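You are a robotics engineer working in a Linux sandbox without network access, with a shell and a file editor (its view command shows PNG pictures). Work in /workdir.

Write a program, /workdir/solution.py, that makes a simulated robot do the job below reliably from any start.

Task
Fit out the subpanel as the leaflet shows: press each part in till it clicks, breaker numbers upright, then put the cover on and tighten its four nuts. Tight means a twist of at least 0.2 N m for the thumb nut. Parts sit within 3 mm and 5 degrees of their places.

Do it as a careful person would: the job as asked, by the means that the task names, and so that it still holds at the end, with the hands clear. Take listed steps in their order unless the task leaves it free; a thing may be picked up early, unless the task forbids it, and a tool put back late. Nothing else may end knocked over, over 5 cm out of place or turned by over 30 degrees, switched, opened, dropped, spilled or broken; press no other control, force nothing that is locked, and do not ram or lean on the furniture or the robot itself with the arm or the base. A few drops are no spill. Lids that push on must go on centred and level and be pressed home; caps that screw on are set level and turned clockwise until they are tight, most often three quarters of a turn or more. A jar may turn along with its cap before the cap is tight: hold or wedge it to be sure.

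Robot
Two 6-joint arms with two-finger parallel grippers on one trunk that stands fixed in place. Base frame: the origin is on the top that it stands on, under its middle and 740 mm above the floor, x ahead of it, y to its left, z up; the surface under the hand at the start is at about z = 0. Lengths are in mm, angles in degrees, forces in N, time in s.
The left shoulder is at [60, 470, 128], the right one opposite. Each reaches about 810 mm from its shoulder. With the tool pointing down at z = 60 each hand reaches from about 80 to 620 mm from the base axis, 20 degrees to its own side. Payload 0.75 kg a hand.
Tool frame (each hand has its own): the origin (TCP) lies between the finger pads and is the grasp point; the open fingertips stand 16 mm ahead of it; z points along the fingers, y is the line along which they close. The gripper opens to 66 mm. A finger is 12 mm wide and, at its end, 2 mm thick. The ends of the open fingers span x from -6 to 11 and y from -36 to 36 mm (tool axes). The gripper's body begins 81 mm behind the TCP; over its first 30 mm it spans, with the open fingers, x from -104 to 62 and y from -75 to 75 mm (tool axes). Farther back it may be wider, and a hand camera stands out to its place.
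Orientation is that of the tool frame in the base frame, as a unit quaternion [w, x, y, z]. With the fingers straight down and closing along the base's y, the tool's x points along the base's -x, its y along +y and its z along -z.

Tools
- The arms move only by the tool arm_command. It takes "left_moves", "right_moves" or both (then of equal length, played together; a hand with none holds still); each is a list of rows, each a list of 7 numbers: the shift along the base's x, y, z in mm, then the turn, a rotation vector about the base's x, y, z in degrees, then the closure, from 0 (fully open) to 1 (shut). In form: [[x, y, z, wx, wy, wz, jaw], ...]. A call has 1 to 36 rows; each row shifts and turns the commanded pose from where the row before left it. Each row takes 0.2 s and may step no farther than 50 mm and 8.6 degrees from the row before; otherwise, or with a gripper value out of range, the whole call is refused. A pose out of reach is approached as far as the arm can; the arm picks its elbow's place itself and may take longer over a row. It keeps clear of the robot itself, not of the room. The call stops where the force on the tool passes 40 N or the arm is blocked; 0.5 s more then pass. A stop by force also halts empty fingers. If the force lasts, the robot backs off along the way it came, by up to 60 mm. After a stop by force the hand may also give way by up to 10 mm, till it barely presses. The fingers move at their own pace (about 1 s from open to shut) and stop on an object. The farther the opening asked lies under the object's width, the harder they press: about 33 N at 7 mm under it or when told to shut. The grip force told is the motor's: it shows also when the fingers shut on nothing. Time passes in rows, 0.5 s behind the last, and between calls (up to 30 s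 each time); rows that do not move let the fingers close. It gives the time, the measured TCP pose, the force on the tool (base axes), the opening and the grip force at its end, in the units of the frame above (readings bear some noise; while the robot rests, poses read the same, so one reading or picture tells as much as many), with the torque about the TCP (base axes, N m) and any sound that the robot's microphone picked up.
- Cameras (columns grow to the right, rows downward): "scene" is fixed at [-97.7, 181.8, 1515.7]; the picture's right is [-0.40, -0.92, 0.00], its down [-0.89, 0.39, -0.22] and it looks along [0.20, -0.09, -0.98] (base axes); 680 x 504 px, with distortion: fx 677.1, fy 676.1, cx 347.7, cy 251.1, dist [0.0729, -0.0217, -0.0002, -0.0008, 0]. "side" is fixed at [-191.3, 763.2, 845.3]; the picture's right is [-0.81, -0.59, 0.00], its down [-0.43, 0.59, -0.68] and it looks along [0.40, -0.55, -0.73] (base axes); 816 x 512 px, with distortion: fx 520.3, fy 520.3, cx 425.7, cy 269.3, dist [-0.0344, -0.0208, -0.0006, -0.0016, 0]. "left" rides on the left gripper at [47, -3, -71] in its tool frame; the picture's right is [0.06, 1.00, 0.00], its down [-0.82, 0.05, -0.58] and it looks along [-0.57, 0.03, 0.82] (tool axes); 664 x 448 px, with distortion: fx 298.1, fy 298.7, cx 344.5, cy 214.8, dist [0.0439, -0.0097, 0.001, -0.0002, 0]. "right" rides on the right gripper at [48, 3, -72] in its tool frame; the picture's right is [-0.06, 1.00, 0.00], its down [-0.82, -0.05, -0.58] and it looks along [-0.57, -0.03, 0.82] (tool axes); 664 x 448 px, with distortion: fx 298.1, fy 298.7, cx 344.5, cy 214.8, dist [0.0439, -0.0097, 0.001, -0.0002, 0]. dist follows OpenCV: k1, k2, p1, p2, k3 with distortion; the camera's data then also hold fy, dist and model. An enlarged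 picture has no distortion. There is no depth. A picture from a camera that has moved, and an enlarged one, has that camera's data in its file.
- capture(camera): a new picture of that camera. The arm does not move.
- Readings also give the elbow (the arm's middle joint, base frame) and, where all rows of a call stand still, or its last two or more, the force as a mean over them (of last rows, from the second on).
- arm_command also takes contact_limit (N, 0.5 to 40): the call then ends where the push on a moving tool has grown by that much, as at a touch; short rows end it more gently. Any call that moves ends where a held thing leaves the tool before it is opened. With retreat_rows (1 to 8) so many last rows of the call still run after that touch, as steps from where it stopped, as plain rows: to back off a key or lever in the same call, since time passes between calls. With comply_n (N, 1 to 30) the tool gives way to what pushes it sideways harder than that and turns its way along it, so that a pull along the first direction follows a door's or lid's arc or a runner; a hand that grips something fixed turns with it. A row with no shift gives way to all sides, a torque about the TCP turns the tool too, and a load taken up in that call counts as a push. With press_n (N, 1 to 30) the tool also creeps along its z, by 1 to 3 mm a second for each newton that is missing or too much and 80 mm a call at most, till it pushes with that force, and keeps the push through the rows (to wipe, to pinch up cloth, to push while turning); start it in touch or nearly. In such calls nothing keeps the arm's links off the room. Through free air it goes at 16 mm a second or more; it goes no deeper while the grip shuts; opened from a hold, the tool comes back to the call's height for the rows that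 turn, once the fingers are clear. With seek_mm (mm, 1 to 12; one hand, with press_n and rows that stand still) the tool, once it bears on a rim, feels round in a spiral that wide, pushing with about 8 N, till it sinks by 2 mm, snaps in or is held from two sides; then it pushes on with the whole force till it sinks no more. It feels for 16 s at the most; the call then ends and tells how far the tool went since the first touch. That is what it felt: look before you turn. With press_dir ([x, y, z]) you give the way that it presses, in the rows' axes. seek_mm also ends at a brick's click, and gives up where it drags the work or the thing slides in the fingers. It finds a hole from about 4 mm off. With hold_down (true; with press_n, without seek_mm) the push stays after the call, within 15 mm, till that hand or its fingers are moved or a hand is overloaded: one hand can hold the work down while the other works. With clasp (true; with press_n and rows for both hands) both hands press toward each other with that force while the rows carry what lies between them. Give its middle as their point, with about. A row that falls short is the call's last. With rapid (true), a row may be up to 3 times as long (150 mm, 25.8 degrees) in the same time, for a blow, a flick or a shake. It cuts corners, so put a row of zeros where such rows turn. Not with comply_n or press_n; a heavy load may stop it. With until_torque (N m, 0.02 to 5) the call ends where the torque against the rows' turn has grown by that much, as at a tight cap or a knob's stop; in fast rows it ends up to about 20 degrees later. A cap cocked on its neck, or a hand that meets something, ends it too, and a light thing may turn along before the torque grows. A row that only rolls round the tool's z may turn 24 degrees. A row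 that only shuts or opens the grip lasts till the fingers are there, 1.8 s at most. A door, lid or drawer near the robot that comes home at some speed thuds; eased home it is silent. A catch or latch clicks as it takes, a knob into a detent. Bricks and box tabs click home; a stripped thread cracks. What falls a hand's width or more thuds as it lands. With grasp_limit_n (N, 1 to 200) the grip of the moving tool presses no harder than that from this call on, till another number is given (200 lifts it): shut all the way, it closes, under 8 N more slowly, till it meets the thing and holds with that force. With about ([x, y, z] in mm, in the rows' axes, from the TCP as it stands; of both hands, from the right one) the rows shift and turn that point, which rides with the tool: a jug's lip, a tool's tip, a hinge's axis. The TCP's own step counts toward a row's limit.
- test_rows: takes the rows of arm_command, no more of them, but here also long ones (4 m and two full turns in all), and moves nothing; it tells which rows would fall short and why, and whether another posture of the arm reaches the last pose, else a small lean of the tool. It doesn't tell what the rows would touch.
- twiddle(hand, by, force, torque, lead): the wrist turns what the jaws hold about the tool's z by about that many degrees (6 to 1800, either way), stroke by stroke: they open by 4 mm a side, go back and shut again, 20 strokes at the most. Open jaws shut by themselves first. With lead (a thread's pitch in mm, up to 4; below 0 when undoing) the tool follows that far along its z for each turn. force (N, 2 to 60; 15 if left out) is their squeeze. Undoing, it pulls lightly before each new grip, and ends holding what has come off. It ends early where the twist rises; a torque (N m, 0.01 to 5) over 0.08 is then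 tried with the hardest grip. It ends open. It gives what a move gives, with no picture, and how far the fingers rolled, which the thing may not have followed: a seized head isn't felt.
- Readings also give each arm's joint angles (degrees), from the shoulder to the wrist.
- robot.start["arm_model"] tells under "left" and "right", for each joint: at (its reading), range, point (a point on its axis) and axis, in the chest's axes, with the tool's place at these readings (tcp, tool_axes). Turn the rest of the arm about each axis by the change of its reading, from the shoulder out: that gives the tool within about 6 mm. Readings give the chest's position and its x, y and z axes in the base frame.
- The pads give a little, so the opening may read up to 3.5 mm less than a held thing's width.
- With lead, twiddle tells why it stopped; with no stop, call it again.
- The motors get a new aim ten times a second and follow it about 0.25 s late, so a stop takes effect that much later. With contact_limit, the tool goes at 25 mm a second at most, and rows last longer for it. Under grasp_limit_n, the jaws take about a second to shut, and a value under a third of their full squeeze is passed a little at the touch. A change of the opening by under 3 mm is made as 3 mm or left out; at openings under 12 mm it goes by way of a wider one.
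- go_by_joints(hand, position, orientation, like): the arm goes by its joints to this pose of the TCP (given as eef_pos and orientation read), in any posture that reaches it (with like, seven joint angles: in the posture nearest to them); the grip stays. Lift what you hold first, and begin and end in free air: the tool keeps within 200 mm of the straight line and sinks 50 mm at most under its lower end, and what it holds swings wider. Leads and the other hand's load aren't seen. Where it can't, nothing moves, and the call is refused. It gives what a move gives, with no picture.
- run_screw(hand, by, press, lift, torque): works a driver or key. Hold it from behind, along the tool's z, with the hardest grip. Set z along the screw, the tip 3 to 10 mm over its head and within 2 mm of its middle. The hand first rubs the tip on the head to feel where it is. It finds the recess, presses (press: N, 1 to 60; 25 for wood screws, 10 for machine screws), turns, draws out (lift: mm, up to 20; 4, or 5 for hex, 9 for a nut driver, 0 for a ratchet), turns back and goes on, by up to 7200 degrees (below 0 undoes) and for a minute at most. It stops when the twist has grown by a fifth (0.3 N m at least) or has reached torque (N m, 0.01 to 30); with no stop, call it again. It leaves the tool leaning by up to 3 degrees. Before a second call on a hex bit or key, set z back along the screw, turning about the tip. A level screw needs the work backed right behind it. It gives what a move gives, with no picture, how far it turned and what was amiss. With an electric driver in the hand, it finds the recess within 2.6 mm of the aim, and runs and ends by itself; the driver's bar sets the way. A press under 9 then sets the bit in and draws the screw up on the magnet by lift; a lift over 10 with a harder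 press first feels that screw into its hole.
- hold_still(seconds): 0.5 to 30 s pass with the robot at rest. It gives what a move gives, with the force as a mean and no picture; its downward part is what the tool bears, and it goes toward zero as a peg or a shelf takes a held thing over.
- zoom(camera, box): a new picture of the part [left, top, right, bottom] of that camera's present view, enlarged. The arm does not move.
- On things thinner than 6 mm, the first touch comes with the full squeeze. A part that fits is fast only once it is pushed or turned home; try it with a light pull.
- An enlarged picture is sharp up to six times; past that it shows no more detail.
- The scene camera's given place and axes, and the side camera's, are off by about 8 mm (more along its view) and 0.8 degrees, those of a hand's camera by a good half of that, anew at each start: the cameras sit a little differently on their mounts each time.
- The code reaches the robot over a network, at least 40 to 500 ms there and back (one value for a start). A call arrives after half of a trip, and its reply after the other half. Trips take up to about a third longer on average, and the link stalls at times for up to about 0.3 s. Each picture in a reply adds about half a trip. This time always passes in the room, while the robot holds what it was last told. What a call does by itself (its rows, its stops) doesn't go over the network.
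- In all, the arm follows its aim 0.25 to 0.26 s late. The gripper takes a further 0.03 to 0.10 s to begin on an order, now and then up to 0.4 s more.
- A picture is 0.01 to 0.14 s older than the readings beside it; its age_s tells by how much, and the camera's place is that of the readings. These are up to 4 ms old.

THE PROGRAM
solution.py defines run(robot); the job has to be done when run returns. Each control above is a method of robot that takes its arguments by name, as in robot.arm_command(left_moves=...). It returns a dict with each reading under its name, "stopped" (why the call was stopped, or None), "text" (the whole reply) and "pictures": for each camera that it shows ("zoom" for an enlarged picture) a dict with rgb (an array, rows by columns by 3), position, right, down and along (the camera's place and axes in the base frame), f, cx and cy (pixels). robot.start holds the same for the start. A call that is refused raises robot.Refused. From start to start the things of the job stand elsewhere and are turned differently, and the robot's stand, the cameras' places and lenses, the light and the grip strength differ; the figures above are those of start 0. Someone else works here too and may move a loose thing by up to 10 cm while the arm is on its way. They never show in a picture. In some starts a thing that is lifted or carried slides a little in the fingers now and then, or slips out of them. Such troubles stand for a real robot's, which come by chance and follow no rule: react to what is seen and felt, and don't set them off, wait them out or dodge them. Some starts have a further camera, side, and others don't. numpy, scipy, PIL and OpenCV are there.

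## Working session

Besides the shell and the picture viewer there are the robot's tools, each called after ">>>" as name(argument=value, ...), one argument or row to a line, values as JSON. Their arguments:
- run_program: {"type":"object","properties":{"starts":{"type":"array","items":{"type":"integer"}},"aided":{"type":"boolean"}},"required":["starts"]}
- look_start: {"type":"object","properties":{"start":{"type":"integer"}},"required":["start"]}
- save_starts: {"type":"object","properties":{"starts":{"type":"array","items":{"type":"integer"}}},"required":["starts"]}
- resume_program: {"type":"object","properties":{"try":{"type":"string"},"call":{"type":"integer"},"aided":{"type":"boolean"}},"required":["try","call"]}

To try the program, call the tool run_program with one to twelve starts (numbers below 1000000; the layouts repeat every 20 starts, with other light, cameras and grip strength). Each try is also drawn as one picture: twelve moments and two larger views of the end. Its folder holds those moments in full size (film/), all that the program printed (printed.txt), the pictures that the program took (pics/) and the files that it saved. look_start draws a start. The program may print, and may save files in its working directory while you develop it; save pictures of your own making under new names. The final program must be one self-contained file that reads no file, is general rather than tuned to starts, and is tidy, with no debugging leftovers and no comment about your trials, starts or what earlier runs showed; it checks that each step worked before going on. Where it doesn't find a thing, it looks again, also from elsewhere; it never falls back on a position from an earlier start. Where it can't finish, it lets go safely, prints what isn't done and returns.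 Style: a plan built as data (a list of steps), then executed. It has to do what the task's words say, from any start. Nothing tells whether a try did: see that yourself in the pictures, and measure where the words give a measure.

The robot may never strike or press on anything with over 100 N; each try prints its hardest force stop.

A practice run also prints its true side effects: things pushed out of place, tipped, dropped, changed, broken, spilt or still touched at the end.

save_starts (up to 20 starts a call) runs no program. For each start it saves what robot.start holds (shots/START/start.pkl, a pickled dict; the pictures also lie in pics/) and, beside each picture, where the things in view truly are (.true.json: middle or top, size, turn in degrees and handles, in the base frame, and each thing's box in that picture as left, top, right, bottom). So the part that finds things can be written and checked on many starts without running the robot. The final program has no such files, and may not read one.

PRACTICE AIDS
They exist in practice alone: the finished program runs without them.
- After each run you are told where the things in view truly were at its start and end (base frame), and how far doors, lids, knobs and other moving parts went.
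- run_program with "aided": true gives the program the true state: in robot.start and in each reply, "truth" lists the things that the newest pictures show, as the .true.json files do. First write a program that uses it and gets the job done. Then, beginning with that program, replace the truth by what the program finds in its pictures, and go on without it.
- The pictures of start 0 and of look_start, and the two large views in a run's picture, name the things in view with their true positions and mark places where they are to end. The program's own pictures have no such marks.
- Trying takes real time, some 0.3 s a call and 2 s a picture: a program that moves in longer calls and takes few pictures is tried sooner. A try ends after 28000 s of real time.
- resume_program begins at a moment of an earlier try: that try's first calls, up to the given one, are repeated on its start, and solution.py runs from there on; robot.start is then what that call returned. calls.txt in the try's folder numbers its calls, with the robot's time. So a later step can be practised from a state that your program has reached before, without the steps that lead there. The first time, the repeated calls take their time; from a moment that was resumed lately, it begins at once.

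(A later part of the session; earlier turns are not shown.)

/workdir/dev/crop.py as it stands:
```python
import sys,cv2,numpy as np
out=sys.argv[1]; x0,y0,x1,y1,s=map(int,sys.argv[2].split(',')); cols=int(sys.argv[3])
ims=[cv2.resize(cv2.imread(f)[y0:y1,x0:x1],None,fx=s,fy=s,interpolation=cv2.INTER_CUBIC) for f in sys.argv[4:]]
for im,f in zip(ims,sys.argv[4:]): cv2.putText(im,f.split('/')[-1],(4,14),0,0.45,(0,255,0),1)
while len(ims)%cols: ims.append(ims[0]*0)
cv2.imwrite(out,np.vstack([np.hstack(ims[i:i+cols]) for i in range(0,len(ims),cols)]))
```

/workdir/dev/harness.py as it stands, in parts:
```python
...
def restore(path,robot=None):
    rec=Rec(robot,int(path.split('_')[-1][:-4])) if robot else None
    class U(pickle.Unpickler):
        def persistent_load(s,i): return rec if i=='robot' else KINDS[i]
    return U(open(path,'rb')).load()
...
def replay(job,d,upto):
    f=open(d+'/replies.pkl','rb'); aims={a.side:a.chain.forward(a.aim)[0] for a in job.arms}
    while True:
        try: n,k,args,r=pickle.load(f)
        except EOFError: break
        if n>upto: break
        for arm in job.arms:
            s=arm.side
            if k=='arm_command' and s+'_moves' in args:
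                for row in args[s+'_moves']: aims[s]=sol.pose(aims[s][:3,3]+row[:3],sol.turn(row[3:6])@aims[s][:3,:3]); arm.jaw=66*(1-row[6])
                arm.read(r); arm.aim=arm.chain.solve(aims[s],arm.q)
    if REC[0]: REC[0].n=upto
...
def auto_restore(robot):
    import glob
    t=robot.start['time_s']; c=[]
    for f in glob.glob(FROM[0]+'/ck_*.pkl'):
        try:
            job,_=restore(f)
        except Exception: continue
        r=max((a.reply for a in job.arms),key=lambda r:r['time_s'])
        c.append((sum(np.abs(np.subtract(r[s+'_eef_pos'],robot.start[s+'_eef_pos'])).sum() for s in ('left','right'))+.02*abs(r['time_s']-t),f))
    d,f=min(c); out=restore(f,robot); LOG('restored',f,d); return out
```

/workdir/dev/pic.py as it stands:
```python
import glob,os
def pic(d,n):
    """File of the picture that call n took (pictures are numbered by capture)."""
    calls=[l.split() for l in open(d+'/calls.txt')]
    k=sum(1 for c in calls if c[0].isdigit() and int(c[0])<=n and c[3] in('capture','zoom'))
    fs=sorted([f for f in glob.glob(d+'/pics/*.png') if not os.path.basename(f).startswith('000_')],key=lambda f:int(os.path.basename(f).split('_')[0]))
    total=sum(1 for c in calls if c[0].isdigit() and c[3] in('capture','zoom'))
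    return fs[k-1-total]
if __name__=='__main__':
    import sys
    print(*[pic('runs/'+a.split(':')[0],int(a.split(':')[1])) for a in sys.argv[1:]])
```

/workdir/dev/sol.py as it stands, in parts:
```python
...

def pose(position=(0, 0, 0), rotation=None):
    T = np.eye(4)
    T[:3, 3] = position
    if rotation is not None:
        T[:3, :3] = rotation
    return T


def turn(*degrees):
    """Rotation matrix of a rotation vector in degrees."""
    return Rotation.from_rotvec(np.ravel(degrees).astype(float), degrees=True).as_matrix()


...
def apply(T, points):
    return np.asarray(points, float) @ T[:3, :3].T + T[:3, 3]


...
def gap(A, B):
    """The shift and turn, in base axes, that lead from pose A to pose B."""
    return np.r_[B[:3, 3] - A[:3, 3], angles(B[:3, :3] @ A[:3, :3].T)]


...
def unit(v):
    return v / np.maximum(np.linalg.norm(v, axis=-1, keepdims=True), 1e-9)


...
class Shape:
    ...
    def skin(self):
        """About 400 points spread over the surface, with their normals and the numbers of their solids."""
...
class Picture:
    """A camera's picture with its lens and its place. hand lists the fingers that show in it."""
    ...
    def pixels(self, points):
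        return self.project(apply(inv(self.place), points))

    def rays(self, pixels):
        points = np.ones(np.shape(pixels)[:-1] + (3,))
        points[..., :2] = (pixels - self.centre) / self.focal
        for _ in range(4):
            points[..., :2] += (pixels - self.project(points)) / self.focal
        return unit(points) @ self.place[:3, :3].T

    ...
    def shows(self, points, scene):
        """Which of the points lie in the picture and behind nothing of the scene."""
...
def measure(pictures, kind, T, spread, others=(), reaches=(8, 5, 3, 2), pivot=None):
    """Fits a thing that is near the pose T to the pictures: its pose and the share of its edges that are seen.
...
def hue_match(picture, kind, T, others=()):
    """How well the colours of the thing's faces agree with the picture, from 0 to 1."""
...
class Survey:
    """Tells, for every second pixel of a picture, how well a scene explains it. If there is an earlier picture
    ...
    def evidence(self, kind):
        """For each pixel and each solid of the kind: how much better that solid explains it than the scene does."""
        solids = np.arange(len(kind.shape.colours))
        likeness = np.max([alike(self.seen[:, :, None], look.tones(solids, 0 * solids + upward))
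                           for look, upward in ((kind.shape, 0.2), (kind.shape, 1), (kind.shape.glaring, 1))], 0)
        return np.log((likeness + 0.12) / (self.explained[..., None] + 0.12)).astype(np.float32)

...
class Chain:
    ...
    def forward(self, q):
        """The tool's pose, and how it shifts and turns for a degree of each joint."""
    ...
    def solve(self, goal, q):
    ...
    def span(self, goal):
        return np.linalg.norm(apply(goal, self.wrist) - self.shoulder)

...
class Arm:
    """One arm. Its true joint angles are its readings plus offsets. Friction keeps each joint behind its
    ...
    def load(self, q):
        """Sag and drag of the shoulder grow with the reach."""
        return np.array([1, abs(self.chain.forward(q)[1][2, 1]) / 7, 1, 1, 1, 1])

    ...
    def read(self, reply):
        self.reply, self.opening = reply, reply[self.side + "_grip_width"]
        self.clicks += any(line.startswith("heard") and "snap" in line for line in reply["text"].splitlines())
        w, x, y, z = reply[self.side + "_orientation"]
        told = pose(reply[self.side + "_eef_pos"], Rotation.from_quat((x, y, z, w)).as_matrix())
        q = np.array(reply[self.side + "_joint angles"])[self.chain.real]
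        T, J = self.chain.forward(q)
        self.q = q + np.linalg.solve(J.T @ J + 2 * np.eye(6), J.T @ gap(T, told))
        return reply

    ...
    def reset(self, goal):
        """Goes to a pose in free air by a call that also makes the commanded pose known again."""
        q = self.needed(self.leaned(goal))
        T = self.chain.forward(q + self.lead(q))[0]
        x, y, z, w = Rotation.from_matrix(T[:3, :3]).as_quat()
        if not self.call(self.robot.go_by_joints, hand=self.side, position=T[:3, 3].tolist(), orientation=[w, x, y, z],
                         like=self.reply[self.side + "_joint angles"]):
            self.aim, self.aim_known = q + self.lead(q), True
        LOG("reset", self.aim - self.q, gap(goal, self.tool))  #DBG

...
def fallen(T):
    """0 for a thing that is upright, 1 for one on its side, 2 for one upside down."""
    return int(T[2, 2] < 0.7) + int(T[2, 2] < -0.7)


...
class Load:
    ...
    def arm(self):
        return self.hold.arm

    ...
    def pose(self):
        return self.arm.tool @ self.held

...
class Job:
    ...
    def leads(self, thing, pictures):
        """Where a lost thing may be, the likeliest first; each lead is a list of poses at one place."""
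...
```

```bash
cd /workdir && python dev/crop.py /tmp/a.png 0,0,664,448,1 3 $(python dev/pic.py 027_start12:185 027_start12:192 027_start12:194 027_start12:201 027_start12:203 027_start12:205); sed -n '192,208p' runs/027_start12/calls.txt | cut -c1-160
```

```text
192 464.5 s capture
193 471.8 s arm_command
194 472.2 s capture
195 474.0 s arm_command
196 475.8 s arm_command
197 477.7 s arm_command
198 479.1 s arm_command
199 481.0 s arm_command
200 485.8 s arm_command
201 486.3 s capture
202 490.7 s arm_command
203 491.1 s capture
204 495.7 s arm_command
205 496.1 s capture
206 499.2 s arm_command
207 500.4 s arm_command
208 502.4 s arm_command
```

View /tmp/a.png

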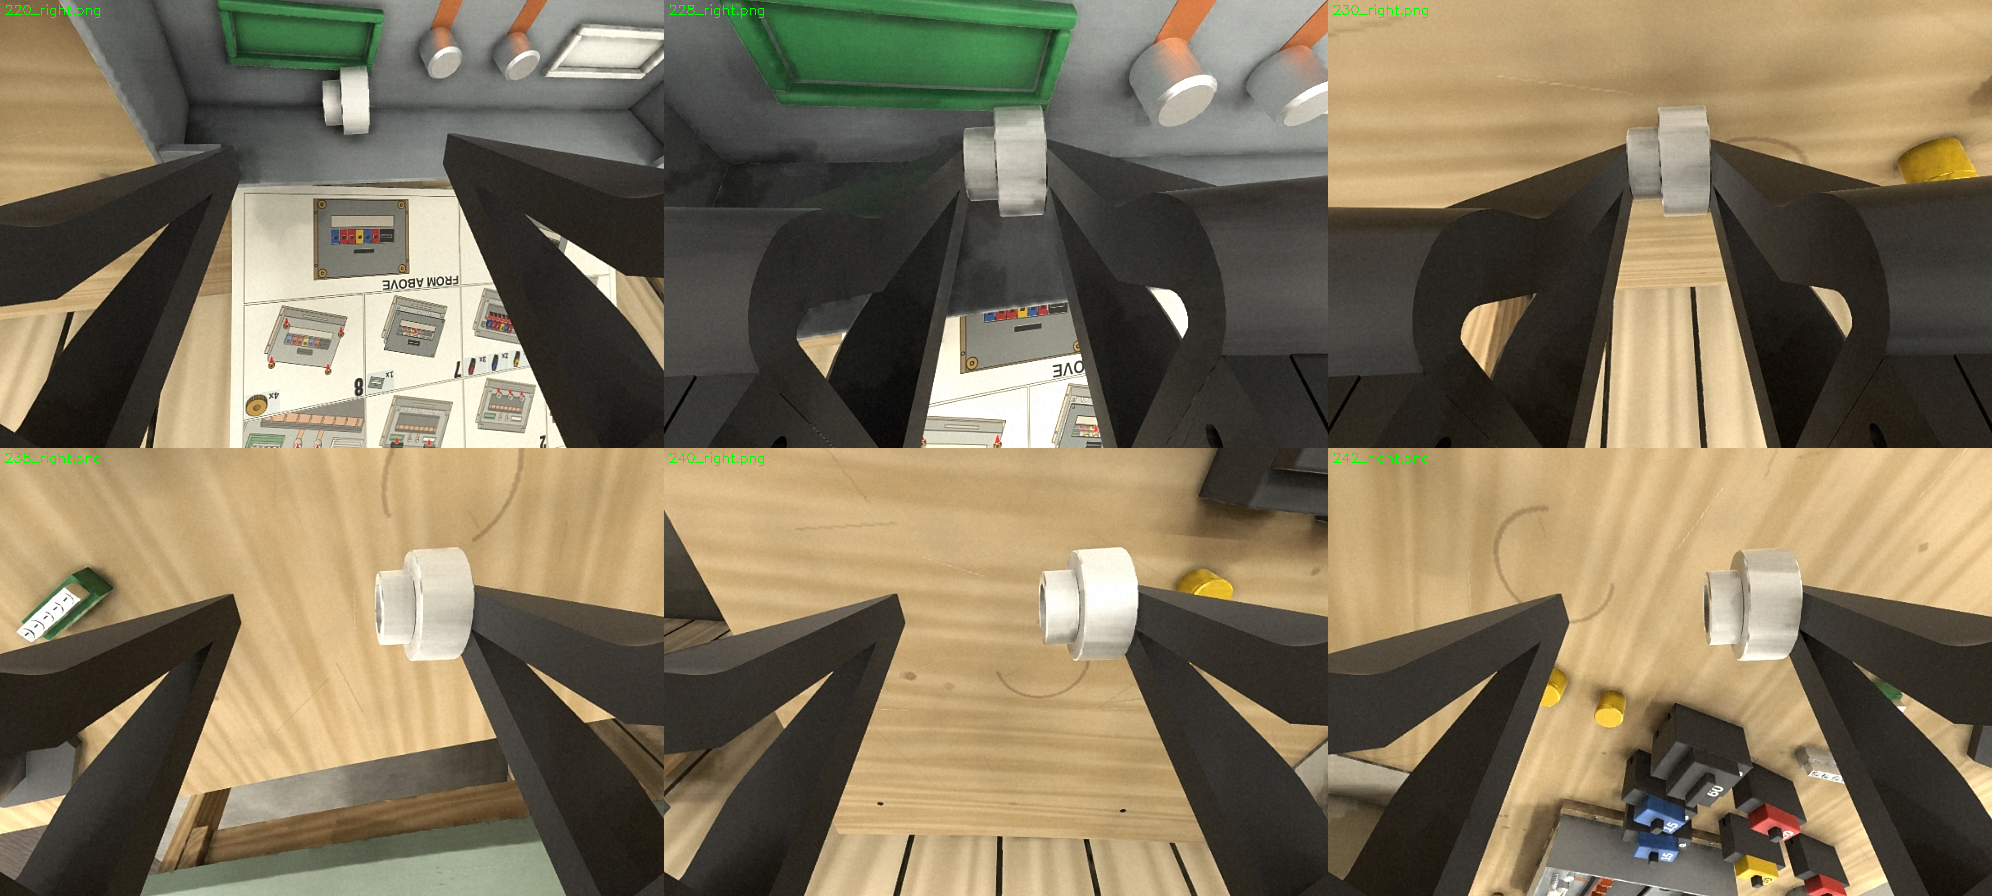

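```bash
cd /workdir && grep -n -E "at its end|FAILED|GAVE|can't|REFUSED" runs/027_start12/log.txt | cut -c1-330 | head -12; grep -B6 -A3 -m1 "at its end" runs/027_start12/log.txt | cut -c1-250; python - <<'E'
import pickle,sys
sys.path.insert(0,'dev')
from sol import *
s=pickle.load(open('shots/0/start.pkl','rb'))
print(s['arm_model']['right']['range'])
import vis
# mast line
def plane(p,a,b):
    P=Picture(p); r=P.rays(np.array([a,b],float)); return np.cross(*r),P.eye
side=s['pictures']['side']; n,e=plane(side,(577,250),(750,60))
for z in (100,150,200,300,400,500): print(z, (n@e-n[2]*z)/n[0])
E
```

```text
56:#77 FAILED bushing 1 dropped on purpose
84:#127 FAILED bushing 2 the fingers missed the bushing
98:#159 FAILED bushing 2 dropped on purpose
115:#205 FAILED bushing 2 the bushing is not where it was put
288:#665 >> arm_command None ['right hand out of reach, approached as far as the arm can: row 2 (row 2: joint 2 at its end (1 is at the shoulder); short by 11.0 mm and 1.0 degrees)']
289:#665 FAILED bushing 2 right hand out of reach, approached as far as the arm can: row 2 (row 2: joint 2 at its end (1 is at the shoulder); short by 11.0 mm and 1.0 degrees)
294:#684 GAVE UP bushing 2
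#657 lower 6 [-2.96 -0.05  5.75 -1.51  0.73  0.61] [-4.05 -5.81 10.17]
#658 lower 8 [-3.18  0.01  5.48 -1.99  1.03  0.86] [-2.39 -5.25 13.48]
#661 hold bushing 0.81 7.64 [-0.01  6.08  1.49 21.97  0.18 -0.03]
#662 settle right [ -4.96  -6.44  -2.64 -11.12   4.58   0.18]
#663 settle right [ 2.23  1.36  6.32  0.73  0.5  13.23]
#664 settle right [-0.9   3.24  5.33  0.15  1.46  9.61]
#665 >> arm_command None ['right hand out of reach, approached as far as the arm can: row 2 (row 2: joint 2 at its end (1 is at the shoulder); short by 11.0 mm and 1.0 degrees)']
#665 FAILED bushing 2 right hand out of reach, approached as far as the arm can: row 2 (row 2: joint 2 at its end (1 is at the shoulder); short by 11.0 mm and 1.0 degrees)
#668 reset [-0.27 -0.48 -0.89  0.39  0.19  0.02] [ 2.38 -0.91  7.61  4.79 -2.34 -0.11]
#670 hold bushing 0.82 4.26 [ 0.12  1.11 -2.88  4.55 -0.14 -0.  ]
[[-175.0, 175.0], [-104.0, 70.0], [0.0, 0.0], [2.0, 178.0], [-175.0, 175.0], [-105.0, 126.0], [-175.0, 175.0]]
100 3.207902816073313
150 -13.870430729161772
200 -30.948764274396854
300 -65.10543136486702
400 -99.26209845533718
500 -133.41876554580736
```

```bash
cd /workdir && cat > dev/t_insp.py <<'E'
from harness import *
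from sol import *
import glob,sys
def evid(p,kind,T,others):
    s=Survey(p,others); ev=s.evidence(kind); sh=kind.shape
    pts,nr,so=apply(T,sh.skin[0]),sh.skin[1]@T[:3,:3].T,sh.skin[2]
    f=np.maximum((nr*unit(p.eye-pts)).sum(1),0)*p.shows(pts,[(sh,T),*others])
    px=np.clip(p.pixels(pts)/2+.5,0,np.array(s.depth.shape[::-1])-1).astype(int)
    return (f*ev[px[:,1],px[:,0],so]).sum()/max(f.sum(),1)
for f in sorted(glob.glob(sys.argv[1]+'/insp_*.pkl')):
    kind,guesses,others,pics,T,ok=restore(f)
    if not ok: continue
    sc=measure(pics,kind,T,(6,6,6,10,10,10),others,(3,2))[1]
    print(f[5:],kind.name,fallen(T),T[:3,3].round(),'edges',round(sc,2),'each',[round(float(measure([p],kind,T,(1,1,1,1,1,1),others,(3,2))[1]),2) for p in pics],'hue',np.array([hue_match(p,kind,T,others) for p in pics]),'ev',np.array([evid(p,kind,T,others) for p in pics]))
E
python dev/t_insp.py 'runs/02[67]_start*' 2>&1 | cut -c1-220
```

```text
027_start10/insp_100.pkl bushing 1 [163. -43.   9.] edges 0.54 each [0.48, 0.9, 0.48] hue [0.95 0.93 0.92] ev [0.13 0.13 0.01]
027_start10/insp_188.pkl bushing 1 [273.  98.  23.] edges 0.46 each [0.28, 0.57, 0.68] hue [0.83 0.7  0.65] ev [-0.22 -0.28 -0.3 ]
027_start10/insp_741.pkl bushing 1 [365. 384.  10.] edges 0.41 each [0.81, 0.1, 0.24] hue [0.93 0.83 0.85] ev [0.11 0.01 0.03]
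027_start12/insp_101.pkl bushing 0 [177.  32.   0.] edges 0.76 each [0.8, 0.81, 0.83] hue [0.9  0.92 0.91] ev [0.25 0.26 0.29]
027_start12/insp_151.pkl bushing 0 [ 492. -215.    0.] edges 0.92 each [0.94, 0.96, 0.91] hue [0.91 0.91 0.86] ev [0.38 0.35 0.29]
027_start12/insp_183.pkl bushing 1 [448. -21.  26.] edges 0.66 each [0.75, 0.52, 0.68] hue [0.96 0.96 0.93] ev [0.1  0.13 0.49]
027_start13/insp_104.pkl bushing 0 [197. 108.   0.] edges 0.88 each [0.97, 0.83, 0.85] hue [0.84 0.9  0.91] ev [0.24 0.23 0.24]
027_start13/insp_170.pkl bushing 0 [152.  49.   0.] edges 0.88 each [0.88, 0.89] hue [0.92 0.9 ] ev [0.31 0.3 ]
027_start13/insp_236.pkl neutral bar 0 [189.  63.   0.] edges 0.52 each [0.52, 0.71, 0.37] hue [0.76 0.87 0.92] ev [0.21 0.46 0.38]
027_start13/insp_304.pkl ground bar 0 [156.   2.   0.] edges 0.63 each [0.31, 0.72] hue [0.51 0.43] ev [0.22 0.11]
027_start13/insp_339.pkl ground bar 0 [191.   7.   0.] edges 0.57 each [0.53, 0.55, 0.69] hue [0.66 0.64 0.86] ev [0.21 0.17 0.49]
027_start13/insp_469.pkl lug cover 1 [125. -86.  14.] edges 0.84 each [0.84] hue [0.86] ev [1.06]
027_start14/insp_1106.pkl bushing 1 [186. 321.   8.] edges 0.44 each [0.82, 0.26, 0.13] hue [0.96 0.81 0.81] ev [-0.   -0.05 -0.07]
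027_start14/insp_287.pkl bushing 1 [339. 486.   8.] edges 0.44 each [0.24, 0.1, 0.83] hue [0.95 0.83 0.94] ev [0.04 0.01 0.1 ]
027_start14/insp_407.pkl bushing 1 [187. 345.  10.] edges 0.55 each [0.82, 0.19] hue [0.95 0.9 ] ev [0.08 0.06]
027_start14/insp_818.pkl bushing 1 [186. 322.   8.] edges 0.42 each [0.81, 0.26, 0.13] hue [0.96 0.81 0.81] ev [ 0.   -0.04 -0.06]
027_start14/insp_854.pkl bushing 1 [188. 351.  10.] edges 0.51 each [0.81, 0.14] hue [0.98 0.85] ev [0.09 0.04]
027_start14/insp_983.pkl bushing 1 [373. 304.   3.] edges 0.41 each [0.82, 0.21, 0.1] hue [0.95 0.92 0.83] ev [ 0.01 -0.04 -0.01]
```

```bash
cd /workdir && sed -n '/^#6[0-9][0-9] /p' runs/027_start12/log.txt | grep -v -E "inspect|lead " | cut -c1-200 | head -60
```

```text
#600 hold bushing 0.92 1.27 [ 0.15  0.93  0.3   3.07 -0.05 -0.  ]
#601 settle right [-1.06 -2.75  0.3   0.22 -0.16 -0.06]
#602 settle right [ 3.36  6.99 -0.95  2.45 -1.36 -1.32]
#603 settle right [ 3.9   7.8  -1.26  2.41 -1.46 -1.62]
#604 settle right [ 2.4   5.45 -0.87  1.84 -1.08 -0.96]
#605 settle right [ 2.67  6.62 -1.32  2.14 -1.2  -0.94]
#607 lower 4 [ 1.42  3.81 11.38 -0.17  0.04  0.24] [-1.78 -4.09  4.57]
#608 lower 6 [ 1.44  3.83 11.43 -0.46  0.17  0.36] [-1.44 -3.77  6.82]
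#609 lower 8 [ 1.59  3.85 11.25 -0.85  0.37  0.51] [-2.31 -5.3   9.28]
#612 hold bushing 0.89 0.48 [-0.02 -0.05  0.31  0.4  -0.14  0.  ]
#613 settle right [-1.08 -2.32 -2.43 -0.13  0.16 -0.29]
#614 settle right [-2.81 -4.68 -7.15 -0.78  0.39 -0.86]
#615 settle right [ -4.67  -8.04 -12.    -2.1    1.01  -1.32]
#616 settle right [ -2.28  -4.45 -12.43  -1.01   0.38  -0.21]
#617 settle right [ -1.39  -2.76 -15.33  -0.64   0.09  -0.7 ]
#619 lower 4 [ 4.24  2.81 11.16 -0.01 -0.09  0.71] [-1.83 -3.98  1.01]
#620 lower 6 [ 4.44  2.86 11.26 -0.53  0.2   1.02] [-1.42 -4.13  8.1 ]
#621 lower 8 [ 4.47  2.91 11.21 -1.09  0.45  1.37] [-1.37 -2.91 11.13]
#624 hold bushing 0.92 0.65 [ 0.02  0.11  0.32  0.97 -0.21  0.  ]
#625 settle right [-1.18 -2.11 -0.11  0.23  0.09  0.12]
#626 settle right [ 3.14  5.75 -1.56  1.8  -0.99 -1.77]
#627 settle right [ 2.51  4.33 -2.24  1.58 -0.73 -0.76]
#628 settle right [ 2.77  4.77 -3.72  1.73 -0.8  -0.72]
#629 settle right [ 4.22  7.67  2.91  2.93 -1.4  -1.36]
#631 lower 4 [-0.14  1.51  9.99 -0.78  0.53  0.3 ] [-2.74 -7.55 10.49]
#632 lower 6 [-0.02  1.44 10.13 -1.53  0.98  0.6 ] [-2.67 -7.11 12.93]
#633 lower 8 [-0.17  1.24 10.04 -1.97  1.19  0.89] [-1.58 -5.14 15.4 ]
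#636 hold bushing 0.85 0.67 [ 0.09  0.23  0.41  0.9  -0.14  0.  ]
#637 settle right [-0.8  -1.96 -3.13  0.1  -0.21 -0.2 ]
#638 settle right [ -4.46  -8.59 -13.59  -1.84   0.85  -0.74]
#639 settle right [ -5.02  -9.68 -16.26  -2.32   0.99  -1.63]
#640 settle right [ -4.94  -9.66 -15.77  -2.42   0.99  -2.05]
#641 settle right [ -4.53  -8.91 -16.13  -2.2    0.81  -1.8 ]
#643 lower 4 [ 1.29  1.01 10.36 -0.33  0.03 -0.01] [-3.02 -6.37  8.19]
#644 lower 6 [-0.7   1.27  8.33 -1.04  0.57  0.43] [-2.31 -3.03 11.18]
#645 lower 8 [-4.17  1.    4.11 -2.26  1.3   1.01] [-3.45 -5.45 10.32]
#646 lower 8 [-4.17  0.78  4.13 -2.72  1.61  1.26] [-2.19 -5.13 14.14]
#649 hold bushing 0.64 3.91 [ 0.16  0.52  2.38  4.82  0.08 -0.01]
#650 settle right [-1.21 -2.45 -2.66  0.26 -0.04 -0.03]
#651 settle right [ -6.19 -10.65 -15.99  -2.79   1.09  -0.98]
#652 settle right [ -4.22  -9.85 -15.11  -2.69   0.65  -1.07]
#653 settle right [ -4.35  -8.01 -12.4   -2.21   0.65  -1.06]
#654 settle right [ -4.85  -8.13 -17.    -2.26   0.71  -1.04]
#656 lower 4 [-1.07  0.09  7.9  -0.63  0.17  0.13] [-1.7  -3.49  3.1 ]
#657 lower 6 [-2.96 -0.05  5.75 -1.51  0.73  0.61] [-4.05 -5.81 10.17]
#658 lower 8 [-3.18  0.01  5.48 -1.99  1.03  0.86] [-2.39 -5.25 13.48]
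#661 hold bushing 0.81 7.64 [-0.01  6.08  1.49 21.97  0.18 -0.03]
#662 settle right [ -4.96  -6.44  -2.64 -11.12   4.58   0.18]
#663 settle right [ 2.23  1.36  6.32  0.73  0.5  13.23]
#664 settle right [-0.9   3.24  5.33  0.15  1.46  9.61]
#665 >> arm_command None ['right hand out of reach, approached as far as the arm can: row 2 (row 2: joint 2 at its end (1 is at the shoulder); short by 11.0 mm and 1.0 degrees)']
#665 FAILED bushing 2 right hand out of reach, approached as far as the arm can: row 2 (row 2: joint 2 at its end (1 is at the shoulder); short by 11.0 mm and 1.0 degrees)
#668 reset [-0.27 -0.48 -0.89  0.39  0.19  0.02] [ 2.38 -0.91  7.61  4.79 -2.34 -0.11]
#670 hold bushing 0.82 4.26 [ 0.12  1.11 -2.88  4.55 -0.14 -0.  ]
#672 put [ 455.7  -404.05   -0.86    1.06   -0.32  -90.03] -1.04 [-2.1 -0.1  4.2]
#684 checkpoint failed
#684 GAVE UP bushing 2
```

```bash
cd /workdir && sed -n '/^#5[89][0-9] /p' runs/027_start12/log.txt | grep -v -E "inspect|lead " | cut -c1-200 | tail -12; grep calib -A2 runs/027_start12/log.txt | tail -3; cat dev/showq.py; cat > dev/aims.py <<'E'
"""prints commanded vs measured joints for calls a..b of a run"""
from harness import *
from sol import *
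import glob
d,side,a,b=sys.argv[1],sys.argv[2],int(sys.argv[3]),int(sys.argv[4])
cks=sorted(int(f.split('_')[-1][:-4]) for f in glob.glob(d+'/ck_*.pkl')); c=max(k for k in cks if k<a)
job,_=restore(f'{d}/ck_{c}.pkl'); arm=[x for x in job.arms if x.side==side][0]; aim=arm.chain.forward(arm.aim)[0]; qa=arm.aim
print('leads',arm.leads.T)
f=open(d+'/replies.pkl','rb')
while True:
    try: n,k,args,r=pickle.load(f)
    except EOFError: break
    if n<=c: continue
    if n>b: break
    if k=='go_by_joints' and args['hand']==side:
        w,x,y,z=args['orientation']; aim=pose(args['position'],Rotation.from_quat((x,y,z,w)).as_matrix())
    elif k=='arm_command' and side+'_moves' in args:
        for row in args[side+'_moves']: aim=pose(aim[:3,3]+row[:3],turn(row[3:6])@aim[:3,:3])
    else: continue
    arm.read(r); qa=arm.chain.solve(aim,arm.q)
    if n>=a: print(n,len(args.get(side+'_moves',[])),'q',arm.q,'lead',qa-arm.q,'span',round(arm.chain.span(arm.chain.forward(arm.q)[0]),1),round(arm.chain.span(aim),1),r['stopped'] or '')
E
python dev/aims.py runs/027_start12 right 590 620
```

```text
#583 lower 8 [ 2.3   2.05 10.1  -1.57  0.85 -0.03] [-1.93 -4.13  8.8 ]
#584 lower 8 [ 1.81  1.83  9.75 -2.32  1.15  0.01] [-2.57 -4.18  9.29]
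#587 hold bushing 0.93 3.28 [ 0.05  2.1   1.04  8.11 -0.16 -0.01]
#588 settle right [-3.09 -0.97  0.58  0.34 -0.08  0.11]
#589 settle right [ 1.54  6.72 -0.1   1.98 -1.33 -0.96]
#590 settle right [ 1.66  4.53 -0.55  1.42 -1.46 -0.11]
#591 settle right [ 2.48  5.39 -1.04  1.41 -1.55 -0.37]
#592 settle right [ 1.01  2.33 -3.59  0.78 -1.21  0.36]
#594 lower 4 [ 1.3   2.54 13.64 -0.22 -0.08  0.37] [-1.91 -4.42 -0.45]
#595 lower 6 [ 1.14  1.55 11.08 -0.97  0.12  0.55] [-1.87 -2.96  3.54]
#596 lower 8 [ 0.08  2.06 10.29 -1.52  0.27  0.87] [-2.59 -5.04  8.36]
#597 lower 8 [ 0.11  1.98 10.23 -1.77  0.38  0.94] [-2.16 -4.55  8.44]
#52 calib [345.23  53.67   0.76] [[-1.58 -0.29  0.73  2.21 -0.65  1.24 -0.03 -0.02 -0.45 -0.06 -0.15 -0.11  0.03  0.54  0.12 -0.18 -0.    0.  ]
 [-0.08  0.31 -0.63  1.85 -2.58 -0.93 -0.25  0.5  -0.38  0.3  -0.02  0.07 -0.03 -0.54 -0.45  0.24  0.33 -0.  ]] [1.45 2.18 2.81 1.74 2.19 2.67 1.65 1.35 1.79 0.89 1.31 1.  ]
#53 align 0.66 [-5.07 18.89 -3.77  0.43  0.51  0.89]
from harness import *
from sol import *
d,side,a,b=sys.argv[1],sys.argv[2],int(sys.argv[3]),int(sys.argv[4])
job,_=restore(sys.argv[5]); arm=[x for x in job.arms if x.side==side][0]; print(arm.leads.T)
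f=open(d+'/replies.pkl','rb'); aim=arm.chain.forward(arm.aim)[0]; qa=arm.aim; prev=arm.q
while True:
    try: n,k,args,r=pickle.load(f)
    except EOFError: break
    if k=='arm_command' and side+'_moves' in args:
        for row in args[side+'_moves']: aim=pose(aim[:3,3]+row[:3],turn(row[3:6])@aim[:3,:3])
    elif k=='go_by_joints' and args['hand']==side:
        w,x,y,z=args['orientation']; aim=pose(args['position'],Rotation.from_quat((x,y,z,w)).as_matrix())
    else: continue
    arm.read(r); q=arm.chain.solve(aim,arm.q)
    if a<=n<=b: print(n,len(args.get(side+'_moves',[])),'daim',q-qa,'dq',arm.q-prev,'lead',q-arm.q)
    qa,prev=q,arm.q
leads [[-0.1  -1.01 -0.31 -0.03 -0.19 -0.04]
 [ 0.36  0.63  0.56  0.15  0.24  0.3 ]]
590 2 q [65.88 52.6  41.13  5.91 94.94 65.9 ] lead [-0.54 -2.84  1.61  0.36 -1.35 -0.35] span 585.4 583.1 
591 2 q [65.89 52.25 41.72  5.98 94.75 65.62] lead [-0.55 -2.49  1.01  0.29 -1.2  -0.79] span 584.6 583.1 
592 2 q [65.89 52.29 41.11  5.99 94.52 66.32] lead [-0.54 -2.53  1.63  0.29 -1.51 -0.32] span 585.4 583.1 
593 5 q [66.29 52.19 40.76  5.27 92.88 65.96] lead [-0.28 -2.3   3.19  0.04 -2.27 -0.79] span 585.9 581.4 
594 5 q [66.32 53.54 39.33  5.02 94.06 65.99] lead [-0.48 -1.72  1.6   0.32 -1.33 -0.46] span 587.8 585.7 
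595 6 q [66.35 54.47 38.05  4.89 95.18 65.98] lead [-0.48 -1.06  1.56  0.11 -1.33 -0.43] span 589.4 587.4 
596 5 q [66.5  55.53 36.18  4.8  96.56 65.99] lead [-0.61 -0.95  2.28 -0.01 -1.66 -0.44] span 591.6 588.9 
597 5 q [66.5  56.01 35.27  4.8  97.27 66.01] lead [-0.45 -0.38  1.32 -0.09 -1.01 -0.46] span 592.6 591.1 
598 7 q [66.52 57.02 33.29  4.79 98.67 66.01] lead [-0.48 -2.41  1.64  0.27 -1.51 -0.44] span 594.7 593.0 
599 3 q [ 66.5   58.65  27.32   4.9  103.1   66.57] lead [-0.45 -2.31  2.61  0.21 -1.81 -0.45] span 599.9 597.8 
601 4 q [65.33 56.39 34.23  8.01 97.73 65.79] lead [-0.71 -3.79  3.23  0.34 -1.97 -0.92] span 593.7 590.1 
602 2 q [ 65.31  56.35  34.29   8.06 100.43  64.97] lead [-0.7  -3.75  3.17  0.29 -1.87 -1.17] span 593.7 590.1 
603 2 q [ 65.3   55.97  34.97   8.13 100.18  64.61] lead [-0.69 -3.38  2.5   0.23 -1.87 -0.81] span 592.9 590.1 
604 2 q [65.27 55.86 35.19  8.09 99.31 65.1 ] lead [-0.66 -3.27  2.27  0.27 -1.52 -0.12] span 592.7 590.1 
605 2 q [65.26 55.88 35.09  8.07 99.7  65.18] lead [-0.65 -3.29  2.38  0.28 -2.   -1.05] span 592.8 590.1 
606 5 q [65.29 55.48 36.44  7.97 95.97 65.51] lead [-0.16 -2.85  2.43  0.05 -1.68 -0.38] span 591.3 588.4 
607 6 q [65.31 56.15 35.11  7.89 97.04 65.48] lead [-0.48 -0.95  1.49  0.06 -1.19 -0.42] span 592.8 591.1 
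608 5 q [65.32 56.8  33.85  7.89 97.97 65.52] lead [-0.46 -0.69  1.53 -0.13 -1.11 -0.49] span 594.1 592.5 
609 5 q [65.31 57.79 31.99  7.91 99.29 65.59] lead [-0.44 -0.79  2.27 -0.23 -1.57 -0.53] span 596.0 593.7 
610 7 q [ 65.29  59.19  28.13   8.01 101.94  65.69] lead [-0.43 -2.82  3.52  0.15 -2.69 -0.56] span 599.3 596.3 
611 5 q [ 65.29  57.91  28.24   8.06 101.75  65.51] lead [-0.46 -3.55  2.84  0.14 -1.74 -0.9 ] span 599.2 596.8 
613 4 q [65.17 55.08 36.19  7.82 96.71 65.22] lead [-0.76 -2.92  1.88  0.19 -1.09 -0.65] span 591.6 589.4 
614 2 q [65.11 55.32 34.8   7.83 97.28 64.68] lead [-0.7  -3.15  1.92  0.18 -1.66 -0.63] span 593.1 591.0 
615 2 q [65.1  54.59 35.22  7.79 96.23 64.  ] lead [-0.68 -2.42  0.88  0.22 -0.61 -0.92] span 592.7 591.7 
616 2 q [65.1  54.57 35.25  7.99 97.26 65.31] lead [-0.68 -2.4   2.25  0.44 -1.65 -0.52] span 592.6 590.0 
617 2 q [65.08 54.68 34.5   8.07 98.43 65.  ] lead [-0.66 -2.52  3.09  0.36 -2.33 -0.9 ] span 593.4 589.9 
618 9 q [65.05 54.67 36.82  7.9  95.73 64.66] lead [-0.59 -2.22  2.62  0.17 -1.74 -0.52] span 590.8 587.6 
619 5 q [65.05 56.05 35.32  7.77 96.85 64.69] lead [-0.47 -1.59  1.65  0.19 -1.28 -0.49] span 592.5 590.7 
620 6 q [65.03 57.37 32.79  7.81 98.7  64.68] lead [-0.45 -1.28  2.81 -0.08 -2.08 -0.44] span 595.2 592.2 
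```

```bash
cd /workdir && python dev/aims.py runs/027_start12 right 209 590 | awk 'NR%9==0 || NR>205' | cut -c1-170 | tail -50; grep -n ">>" runs/027_start12/log.txt | cut -c1-220
```

```text
230 33 q [  1.83  15.6   71.51  -1.82  95.73 114.  ] lead [-0.34 -0.6  -0.78 -0.06 -0.07  0.26] span 524.0 526.0 
248 28 q [ 22.52  21.56  62.48  -1.91  99.   113.88] lead [ 0.14 -0.77 -0.42 -0.1  -0.48 -0.01] span 546.3 547.2 
266 29 q [ 19.95 -30.15 136.12  -1.89  77.11 118.12] lead [-0.2  -0.17  0.45 -0.17 -0.83 -0.27] span 280.4 278.3 
283 16 q [  25.2    -8.79  102.17   -2.02   88.91 -113.02] lead [-0.75 -0.09 -0.95 -0.03  0.01 -1.19] span 425.0 428.5 
301 16 q [  33.32   39.7    31.46   -2.19  108.04 -112.  ] lead [-0.39 -0.58 -0.7   0.09  0.12 -0.59] span 596.5 597.1 
319 16 q [  45.86   11.5    77.52   -2.13   93.71 -112.42] lead [-0.26 -0.42 -0.73 -0.11  0.03 -0.53] span 507.3 509.4 
336 16 q [ -2.17 -55.46 132.99  -2.26 104.68   3.9 ] lead [-2.71  0.4  -0.19  0.22 -0.2  -2.85] span 295.0 295.9 
354 16 q [ 70.66 -10.72 104.59  -2.55  88.61   1.31] lead [-0.75 -1.21  0.35  0.2  -0.06 -1.28] span 415.8 414.5 
372 32 q [ 43.76  48.49  30.98  -2.43 100.58 113.02] lead [-0.52 -1.61  2.21  0.15 -1.46 -0.11] span 596.9 594.7 
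390 32 q [ 62.53  22.79  75.79  -2.3   84.58 113.71] lead [-0.43 -1.    1.28  0.09 -0.99  0.01] span 512.2 508.6 
414 29 q [ -5.74 -17.51  98.33  -2.22 101.39  -4.81] lead [-0.96 -0.13 -0.22  0.12 -0.47 -0.33] span 439.2 440.0 
561 27 q [68.98 49.17 44.13 -2.7  89.96 69.49] lead [-0.44 -1.39  1.57  0.14 -1.   -0.47] span 581.1 578.7 
571 5 q [68.91 51.09 44.06 -2.19 89.66 69.09] lead [-0.49 -0.12  1.38  0.12 -0.95 -0.38] span 581.2 579.1 
581 6 q [68.83 50.42 45.4  -2.16 88.5  69.01] lead [-0.52 -1.3   2.16  0.13 -1.81 -0.27] span 579.2 575.7 
76:#118 >> arm_command None ['heard: snap']
288:#665 >> arm_command None ['right hand out of reach, approached as far as the arm can: row 2 (row 2: joint 2 at its end (1 is at the shoulder); short by 11.0 mm and 1.0 degrees)']
```

```bash
cd /workdir && sed -i "s/'lead',qa-arm.q,/'lead',qa-arm.q,'gap',gap(arm.chain.forward(arm.q)[0],aim)[:3],/" dev/aims.py && python dev/aims.py runs/027_start12 right 209 385 | cut -c1-170 | awk '{ $2=""; print }' | sed 's/span.*//' | sed -n '1~2p' | head -50
```

```text
leads  -1.01 -0.31 -0.03 -0.19 -0.04]
211  q [ -5.89 -16.62 97.6 -2.2 101.45 -5.09] lead [-0.48 -0.92 0.01 0.11 -0.18 0.21] gap [-2.12 -1.58 4.03] 
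223  q [ -6.01 -15.88 97.19 -2.29 101.32 -5.3 ] lead [ 0.29 -1.13 0.22 0.08 -0.11 -0.23] gap [-3.02 1.91 4.01] 
226  q [ 8.1 6.23 100.52 -2.28 76.07 1.62] lead [-0.57 -1.56 0.23 0.1 -0.22 -0.75] gap [-0.3 -3.41 8.88] 
230  q [ 1.83 15.6 71.51 -1.82 95.73 114. ] lead [-0.34 -0.6 -0.78 -0.06 -0.07 0.26] gap [ 1.78 -2.69 8.49] 
234  q [ -4.1 14.97 72.04 -1.84 95.37 -111.98] lead [-0.51 -0.27 -1.07 -0.08 0.13 -0.52] gap [ 2.1 -4.23 7.5 ] 
238  q [ 1.99 -5.41 114.33 -2.29 73.62 1.67] lead [-0.81 -1.12 -0.06 0.2 -0.16 -0.96] gap [ 0.64 -3.66 6.26] 
242  q [ -6.11 22.39 76.58 -1.82 83.78 113.69] lead [-0.21 -0.49 0.16 -0.09 -0.35 -0.16] gap [ 0.23 -2.01 3.11] 
246  q [ -11.84 22.05 76.52 -1.93 83.73 -111.52] lead [-0.63 -0.41 -0.98 0.1 0.1 -1.15] gap [ 2.52 -5.32 8.27] 
250  q [19.58 13.94 74.35 -2.41 94.6 1.27] lead [-0.6 -1.88 0.43 0.32 -0.33 -1.02] gap [-2.09 -4.21 11.45] 
254  q [ 12.46 30.12 63.98 -1.83 88.56 113.36] lead [-0.2 -0.48 0.11 -0.12 -0.13 -0.11] gap [ 0.38 -2.07 3.58] 
258  q [ 7.05 29.9 64.38 -2.11 88.28 -111.8 ] lead [-0.52 -0.42 -1.03 0.06 0.29 -0.69] gap [ 3.25 -3.92 8.95] 
262  q [ -1.18 -22.25 114.95 -2.19 90.44 1.87] lead [-1.12 -0.92 0.16 0.21 -0.33 -1.47] gap [-1.1 -3.73 2.84] 
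266  q [ 19.95 -30.15 136.12 -1.89 77.11 118.12] lead [-0.2 -0.17 0.45 -0.17 -0.83 -0.27] gap [ 1. -0.88 -1.76] 
270  q [ 5.32 -30.38 136.38 -1.85 75.97 -116.1 ] lead [-0.3 0.02 -0.97 -0.1 -0.06 -0.95] gap [ 5. -0.85 4.73] 
273  q [-13.93 -8.6 118.17 -1.94 73.66 115.97] lead [-0.87 -0.52 0.34 0.05 -0.51 -1.2 ] gap [-1.22 -3.96 0.85] 
277  q [ -23.71 -9.78 118.46 -1.91 73.36 -113.5 ] lead [-0.62 0.18 -1.36 0.05 0.05 -1.17] gap [ 4.98 -5.45 5.75] 
281  q [ 29.73 -14.5 108.42 -2.52 88.72 1.61] lead [-0.94 -1.24 0.34 0.3 -0.06 -1.46] gap [-1.06 -4.52 4.07] 
285  q [ 40.8 -19.94 129.02 -2.11 73.98 116.97] lead [-0.47 -0.36 0.15 -0.03 -0.18 -0.72] gap [ 1.11 -1.63 0.69] 
289  q [ 29.39 -19.89 128.62 -2.01 74.04 -114.33] lead [-0.89 -0.41 -0.6 -0.06 -0.21 -1.25] gap [ 4.98 -1.53 4.52] 
293  q [ 41.59 -9.97 112.01 -2.5 80.95 1.38] lead [-0.8 -1.31 0.48 0.28 -0.2 -1.37] gap [ 0.04 -4.04 4.13] 
297  q [ 38.71 41.63 28.19 -2.38 110.53 113.27] lead [-0.12 -2.33 2.48 0.16 -2.18 -0.07] gap [ 0.12 -0.73 9.11] 
301  q [ 33.32 39.7 31.46 -2.19 108.04 -112. ] lead [-0.39 -0.58 -0.7 0.09 0.12 -0.59] gap [ 1.63 -2.88 8.82] 
305  q [40.3 13.68 90.11 -2.43 79.01 1.17] lead [-0.46 -1.66 0.39 0.22 -0.24 -0.9 ] gap [ 0.55 -2.83 9.84] 
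309  q [ 47.16 34.5 56.01 -2.18 92.61 113.52] lead [-0.01 -2.17 1.39 0.04 -1.44 -0.28] gap [-0.37 -0.34 11.93] 
313  q [ 42.02 34.3 57.01 -2.09 91.61 -111.62] lead [-0.36 -0.61 -0.61 -0.08 -0.24 -0.75] gap [ 4.43 -0.74 8.49] 
317  q [49.48 4.79 86.74 -2.52 90.92 1.5 ] lead [-0.61 -1.62 0.42 0.33 -0.15 -1.12] gap [-0.21 -4.62 8.37] 
321  q [ 42.33 25.79 71.49 -2.32 85.92 113.79] lead [-0.25 -0.96 1. 0.06 -0.75 -0.34] gap [-0.01 -2.51 2.74] 
325  q [ 36.4 24.8 72.24 -1.99 85.31 -111.82] lead [-0.26 -0.32 -1.07 -0.15 0.14 -0.71] gap [4.59 0.09 8.15] 
329  q [ 56.25 -7.43 117.1 -2.6 73.48 1.69] lead [-0.7 -0.95 0.3 0.36 -0.35 -1.18] gap [ 1.63 -1.77 3.31] 
333  q [ 9.46 -45.03 129.17 -2.28 99.01 113.26] lead [-1.2 -0.5 0.02 0.17 -0.11 -0.59] gap [-0.28 -1.93 0.86] 
336  q [ -2.17 -55.46 132.99 -2.26 104.68 3.9 ] lead [-2.71 0.4 -0.19 0.22 -0.2 -2.85] gap [ 1.25 -2.78 0.41] 
340  q [ 61.2 -30.12 121.16 -2.3 92.64 117.89] lead [-0.06 -0.59 -0.26 -0.01 -0.61 -0.11] gap [1.25 1.77 3.16] 
344  q [ 47.4 -30.63 122.06 -2.1 92.07 -115.61] lead [-0.78 -0.19 -0.66 -0.16 -0.06 -1.02] gap [ 3.79 -0.5 3.97] 
348  q [ 38.34 -28.5 135.06 -2.6 76.09 2.32] lead [-1.67 -0.41 0. 0.3 -0.12 -2.03] gap [ 2.77 -3.47 1.25] 
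352  q [ 74.78 -2.67 96.81 -2.33 90.01 115. ] lead [-0.14 -0.95 -0.25 -0.02 -0.54 -0.27] gap [1.24 1.11 6.65] 
356  q [ 66.6 -4.38 97.7 -2.1 89.67 -113.01] lead [-0.62 -0.61 -0.4 -0.19 -0.4 -0.96] gap [4.55 0.03 5.46] 
360  q [ 63.48 -25.01 133.41 -2.53 74.82 1.69] lead [-1.35 -0.62 0.17 0.21 -0.12 -1.42] gap [ 3.25 -2.46 1.28] 
364  q [ 78.83 5.64 100.86 -2.58 76.17 0.47] lead [-0.16 -0.64 0.79 0.26 -0.41 -0.08] gap [-0.41 -2.63 0.1 ] 
368  q [47.63 41.97 32.01 -2.48 93.94 0.71] lead [-0.67 -2.31 1.05 0.27 -0.89 -0.77] gap [ 2.67 -5.55 17.68] 
372  q [ 43.76 48.49 30.98 -2.43 100.58 113.02] lead [-0.52 -1.61 2.21 0.15 -1.46 -0.11] gap [ 2.45 -3.93 4.33] 
376  q [ 38.65 47.14 33.22 -2.02 99.39 -111.53] lead [-0.39 -0.51 -0.89 -0.2 0.06 -0.52] gap [ 4.26 -2.37 9.62] 
380  q [48.05 48.95 30.64 -2.61 95.72 0.97] lead [-0.73 -3.01 1.68 0.33 -1.18 -0.57] gap [ 3.83 -4.98 21.42] 
384  q [ 63.07 41.36 29.12 -2.38 107.57 113.31] lead [-0.12 -2.81 3.51 0.11 -2.57 0.26] gap [-0.03 -1.87 8.56] 
```

```bash
cd /workdir && cat > dev/drift.py <<'E'
from harness import *
from sol import *
d,side=sys.argv[1],sys.argv[2]
k=int(d.split('start')[1])%20
s=pickle.load(open(f'/workdir/shots/{k}/start.pkl','rb'))
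class R: start=s
arm=Arm(R,side); aim=None; f=open(d+'/replies.pkl','rb'); L=[]
while True:
    try: n,k,args,r=pickle.load(f)
    except EOFError: break
    if k=='go_by_joints' and args['hand']==side:
        w,x,y,z=args['orientation']; aim=pose(args['position'],Rotation.from_quat((x,y,z,w)).as_matrix()); L.append((n,None))
    elif k=='arm_command' and side+'_moves' in args and aim is not None:
        for row in args[side+'_moves']: aim=pose(aim[:3,3]+row[:3],turn(row[3:6])@aim[:3,:3])
        w,x,y,z=r[side+'_orientation']; T=pose(r[side+'_eef_pos'],Rotation.from_quat((x,y,z,w)).as_matrix())
        L.append((n,gap(T,aim),len(args[side+'_moves'])))
W=[]
for e in L:
    if e[1] is None: print('reset',e[0]); continue
    W.append(e)
    if len(W)==int(sys.argv[3]): print(W[0][0],W[-1][0],sum(w[2] for w in W),np.median([w[1] for w in W],0)); W=[]
E
python dev/drift.py runs/027_start12 right 16; echo; python dev/drift.py runs/025_start0 right 30 | head -20
```

```text
reset 4
5 58 155 [-1.18  1.15  5.99  0.56 -0.72  0.11]
59 127 120 [ 0.75  2.58  6.13  0.55 -0.51  0.07]
128 160 153 [ 2.04  1.15  5.85  0.51 -0.89 -0.05]
161 193 171 [ 2.03 -0.21  6.04  0.78 -0.94 -0.13]
195 226 159 [ 0.7  -0.27  7.77  0.12 -1.21 -0.03]
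228 258 335 [ 0.95 -2.84  8.1   0.1  -1.25  0.14]
260 289 315 [ 1.04 -2.95  3.62  0.18 -0.94  0.28]
291 321 349 [ 0.09 -2.42  8.43  0.87 -0.95  0.35]
323 352 314 [ 1.75 -1.93  3.22  0.5  -0.53  0.21]
354 384 324 [ 2.57 -3.6   7.36  1.04 -0.77 -0.08]
386 555 270 [ 3.67 -3.27  6.11  1.08 -0.59 -0.2 ]
556 573 74 [ 3.57  0.47 12.02  1.5  -0.45 -0.01]
575 591 61 [ 4.06 -0.61 15.75  2.17 -0.55 -0.13]
592 608 66 [ 4.37 -0.91 12.06  1.79 -0.53 -0.16]
609 626 72 [ 4.02 -1.29 10.76  1.91 -0.53 -0.23]
627 643 71 [ 3.92 -0.79 14.7   1.86 -0.54 -0.17]
644 660 79 [ 4.55 -1.54 12.34  1.83 -0.53 -0.28]
reset 668
662 682 85 [ 4.1  -0.53 10.56  0.35 -1.38 -0.21]

reset 4
5 92 251 [-0.75  1.52  8.76  0.92 -0.48 -0.05]
93 146 197 [-0.52  1.75  4.81  0.71 -0.28 -0.08]
147 202 181 [ 0.25  2.76  5.53  0.61 -0.64 -0.09]
203 256 196 [-0.07  3.57  6.98  1.1  -0.43 -0.2 ]
258 312 181 [-1.29  3.4   6.55  0.87 -0.23 -0.24]
313 347 149 [-2.01  3.32 11.72  1.54 -0.28 -0.35]
348 383 149 [-1.18  4.48  7.62  1.06 -0.48 -0.31]
```

```bash
cd /workdir && sed -i "s/for row in args\[side+'_moves'\]: aim=pose(aim\[:3,3\]+row\[:3\],turn(row\[3:6\])@aim\[:3,:3\])/for row in np.round(args[side+'_moves'],int(sys.argv[4])): aim=pose(aim[:3,3]+row[:3],turn(row[3:6])@aim[:3,:3])/" dev/drift.py; for r in 1 2; do python dev/drift.py runs/027_start12 right 40 $r; done; python dev/drift.py runs/027_start14 left 40 9;  python dev/drift.py runs/027_start14 left 40 1
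```

```text
reset 4
5 148 363 [-0.1   1.65  6.34  0.83 -0.68 -1.15]
150 226 395 [ 1.6   0.75  6.79  1.06 -0.68 -3.2 ]
228 305 823 [ 0.85 -0.6   6.19 -0.11 -1.56 -9.68]
307 384 814 [  0.8    0.1    6.74   1.71  -0.74 -13.79]
386 582 372 [  1.4    1.85  11.39   1.85  -2.53 -16.  ]
583 626 171 [  2.15   2.75  14.64  -0.62  -3.07 -15.88]
reset 668
627 671 207 [  2.2    2.25  15.24  -1.78  -4.08 -15.8 ]
reset 4
5 148 363 [-0.24  1.48  6.14  0.5  -0.62  0.04]
150 226 395 [ 1.87  0.01  6.12  0.28 -1.   -0.05]
228 305 823 [ 0.66 -2.97  5.41  0.18 -1.19  0.06]
307 384 814 [ 2.4  -2.68  5.28  0.96 -0.7   0.04]
386 582 372 [ 3.78 -1.73  9.11  1.31 -0.65 -0.05]
583 626 171 [ 4.37 -1.16 12.38  1.82 -0.69 -0.08]
reset 668
627 671 207 [ 4.6  -1.52 12.67  1.68 -0.67 -0.1 ]
reset 1
2 124 555 [ 0.07 -1.82  5.84 -1.07 -0.55 -0.  ]
126 260 793 [ 0.2  -3.05  5.19 -0.56 -0.87 -0.32]
262 346 748 [ 0.07 -1.66  4.94 -0.01 -1.09 -0.49]
348 430 758 [-0.6  -1.68  2.82 -0.4  -0.89 -0.69]
432 507 780 [-1.33 -0.59  2.38 -0.53 -0.39 -0.82]
509 773 760 [-1.4  -1.03  5.44 -0.47 -1.06 -1.08]
775 858 551 [-0.57 -0.27  1.62 -0.34 -0.4  -1.2 ]
859 943 771 [-1.45  0.32  1.99 -0.35 -0.47 -1.54]
945 1028 762 [-1.32 -0.54  0.41 -0.46 -0.83 -1.94]
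1030 1107 817 [-1.99 -0.75  0.49 -0.51 -0.82 -2.27]
reset 1
2 124 555 [ 0.04 -1.41  6.04 -0.7  -0.6  -0.37]
126 260 793 [-0.06 -1.56  5.19  0.38 -0.41 -4.35]
262 346 748 [ 0.94 -1.46  5.54  1.94  0.55 -5.07]
348 430 758 [  0.39  -1.46   5.19   0.83   2.   -14.19]
432 507 780 [  0.44  -1.26   4.59   0.79  -0.14 -20.06]
509 773 760 [ -0.01  -1.76   8.14   1.34   3.34 -27.26]
775 858 551 [  0.99  -1.56   3.14   0.86   8.49 -29.13]
859 943 771 [  0.19  -0.96   4.39   1.6    2.49 -33.58]
945 1028 762 [  0.44  -1.76   5.79   3.96   4.25 -42.  ]
1030 1107 817 [ -0.06  -1.46   5.94   3.47   3.7  -47.83]
```

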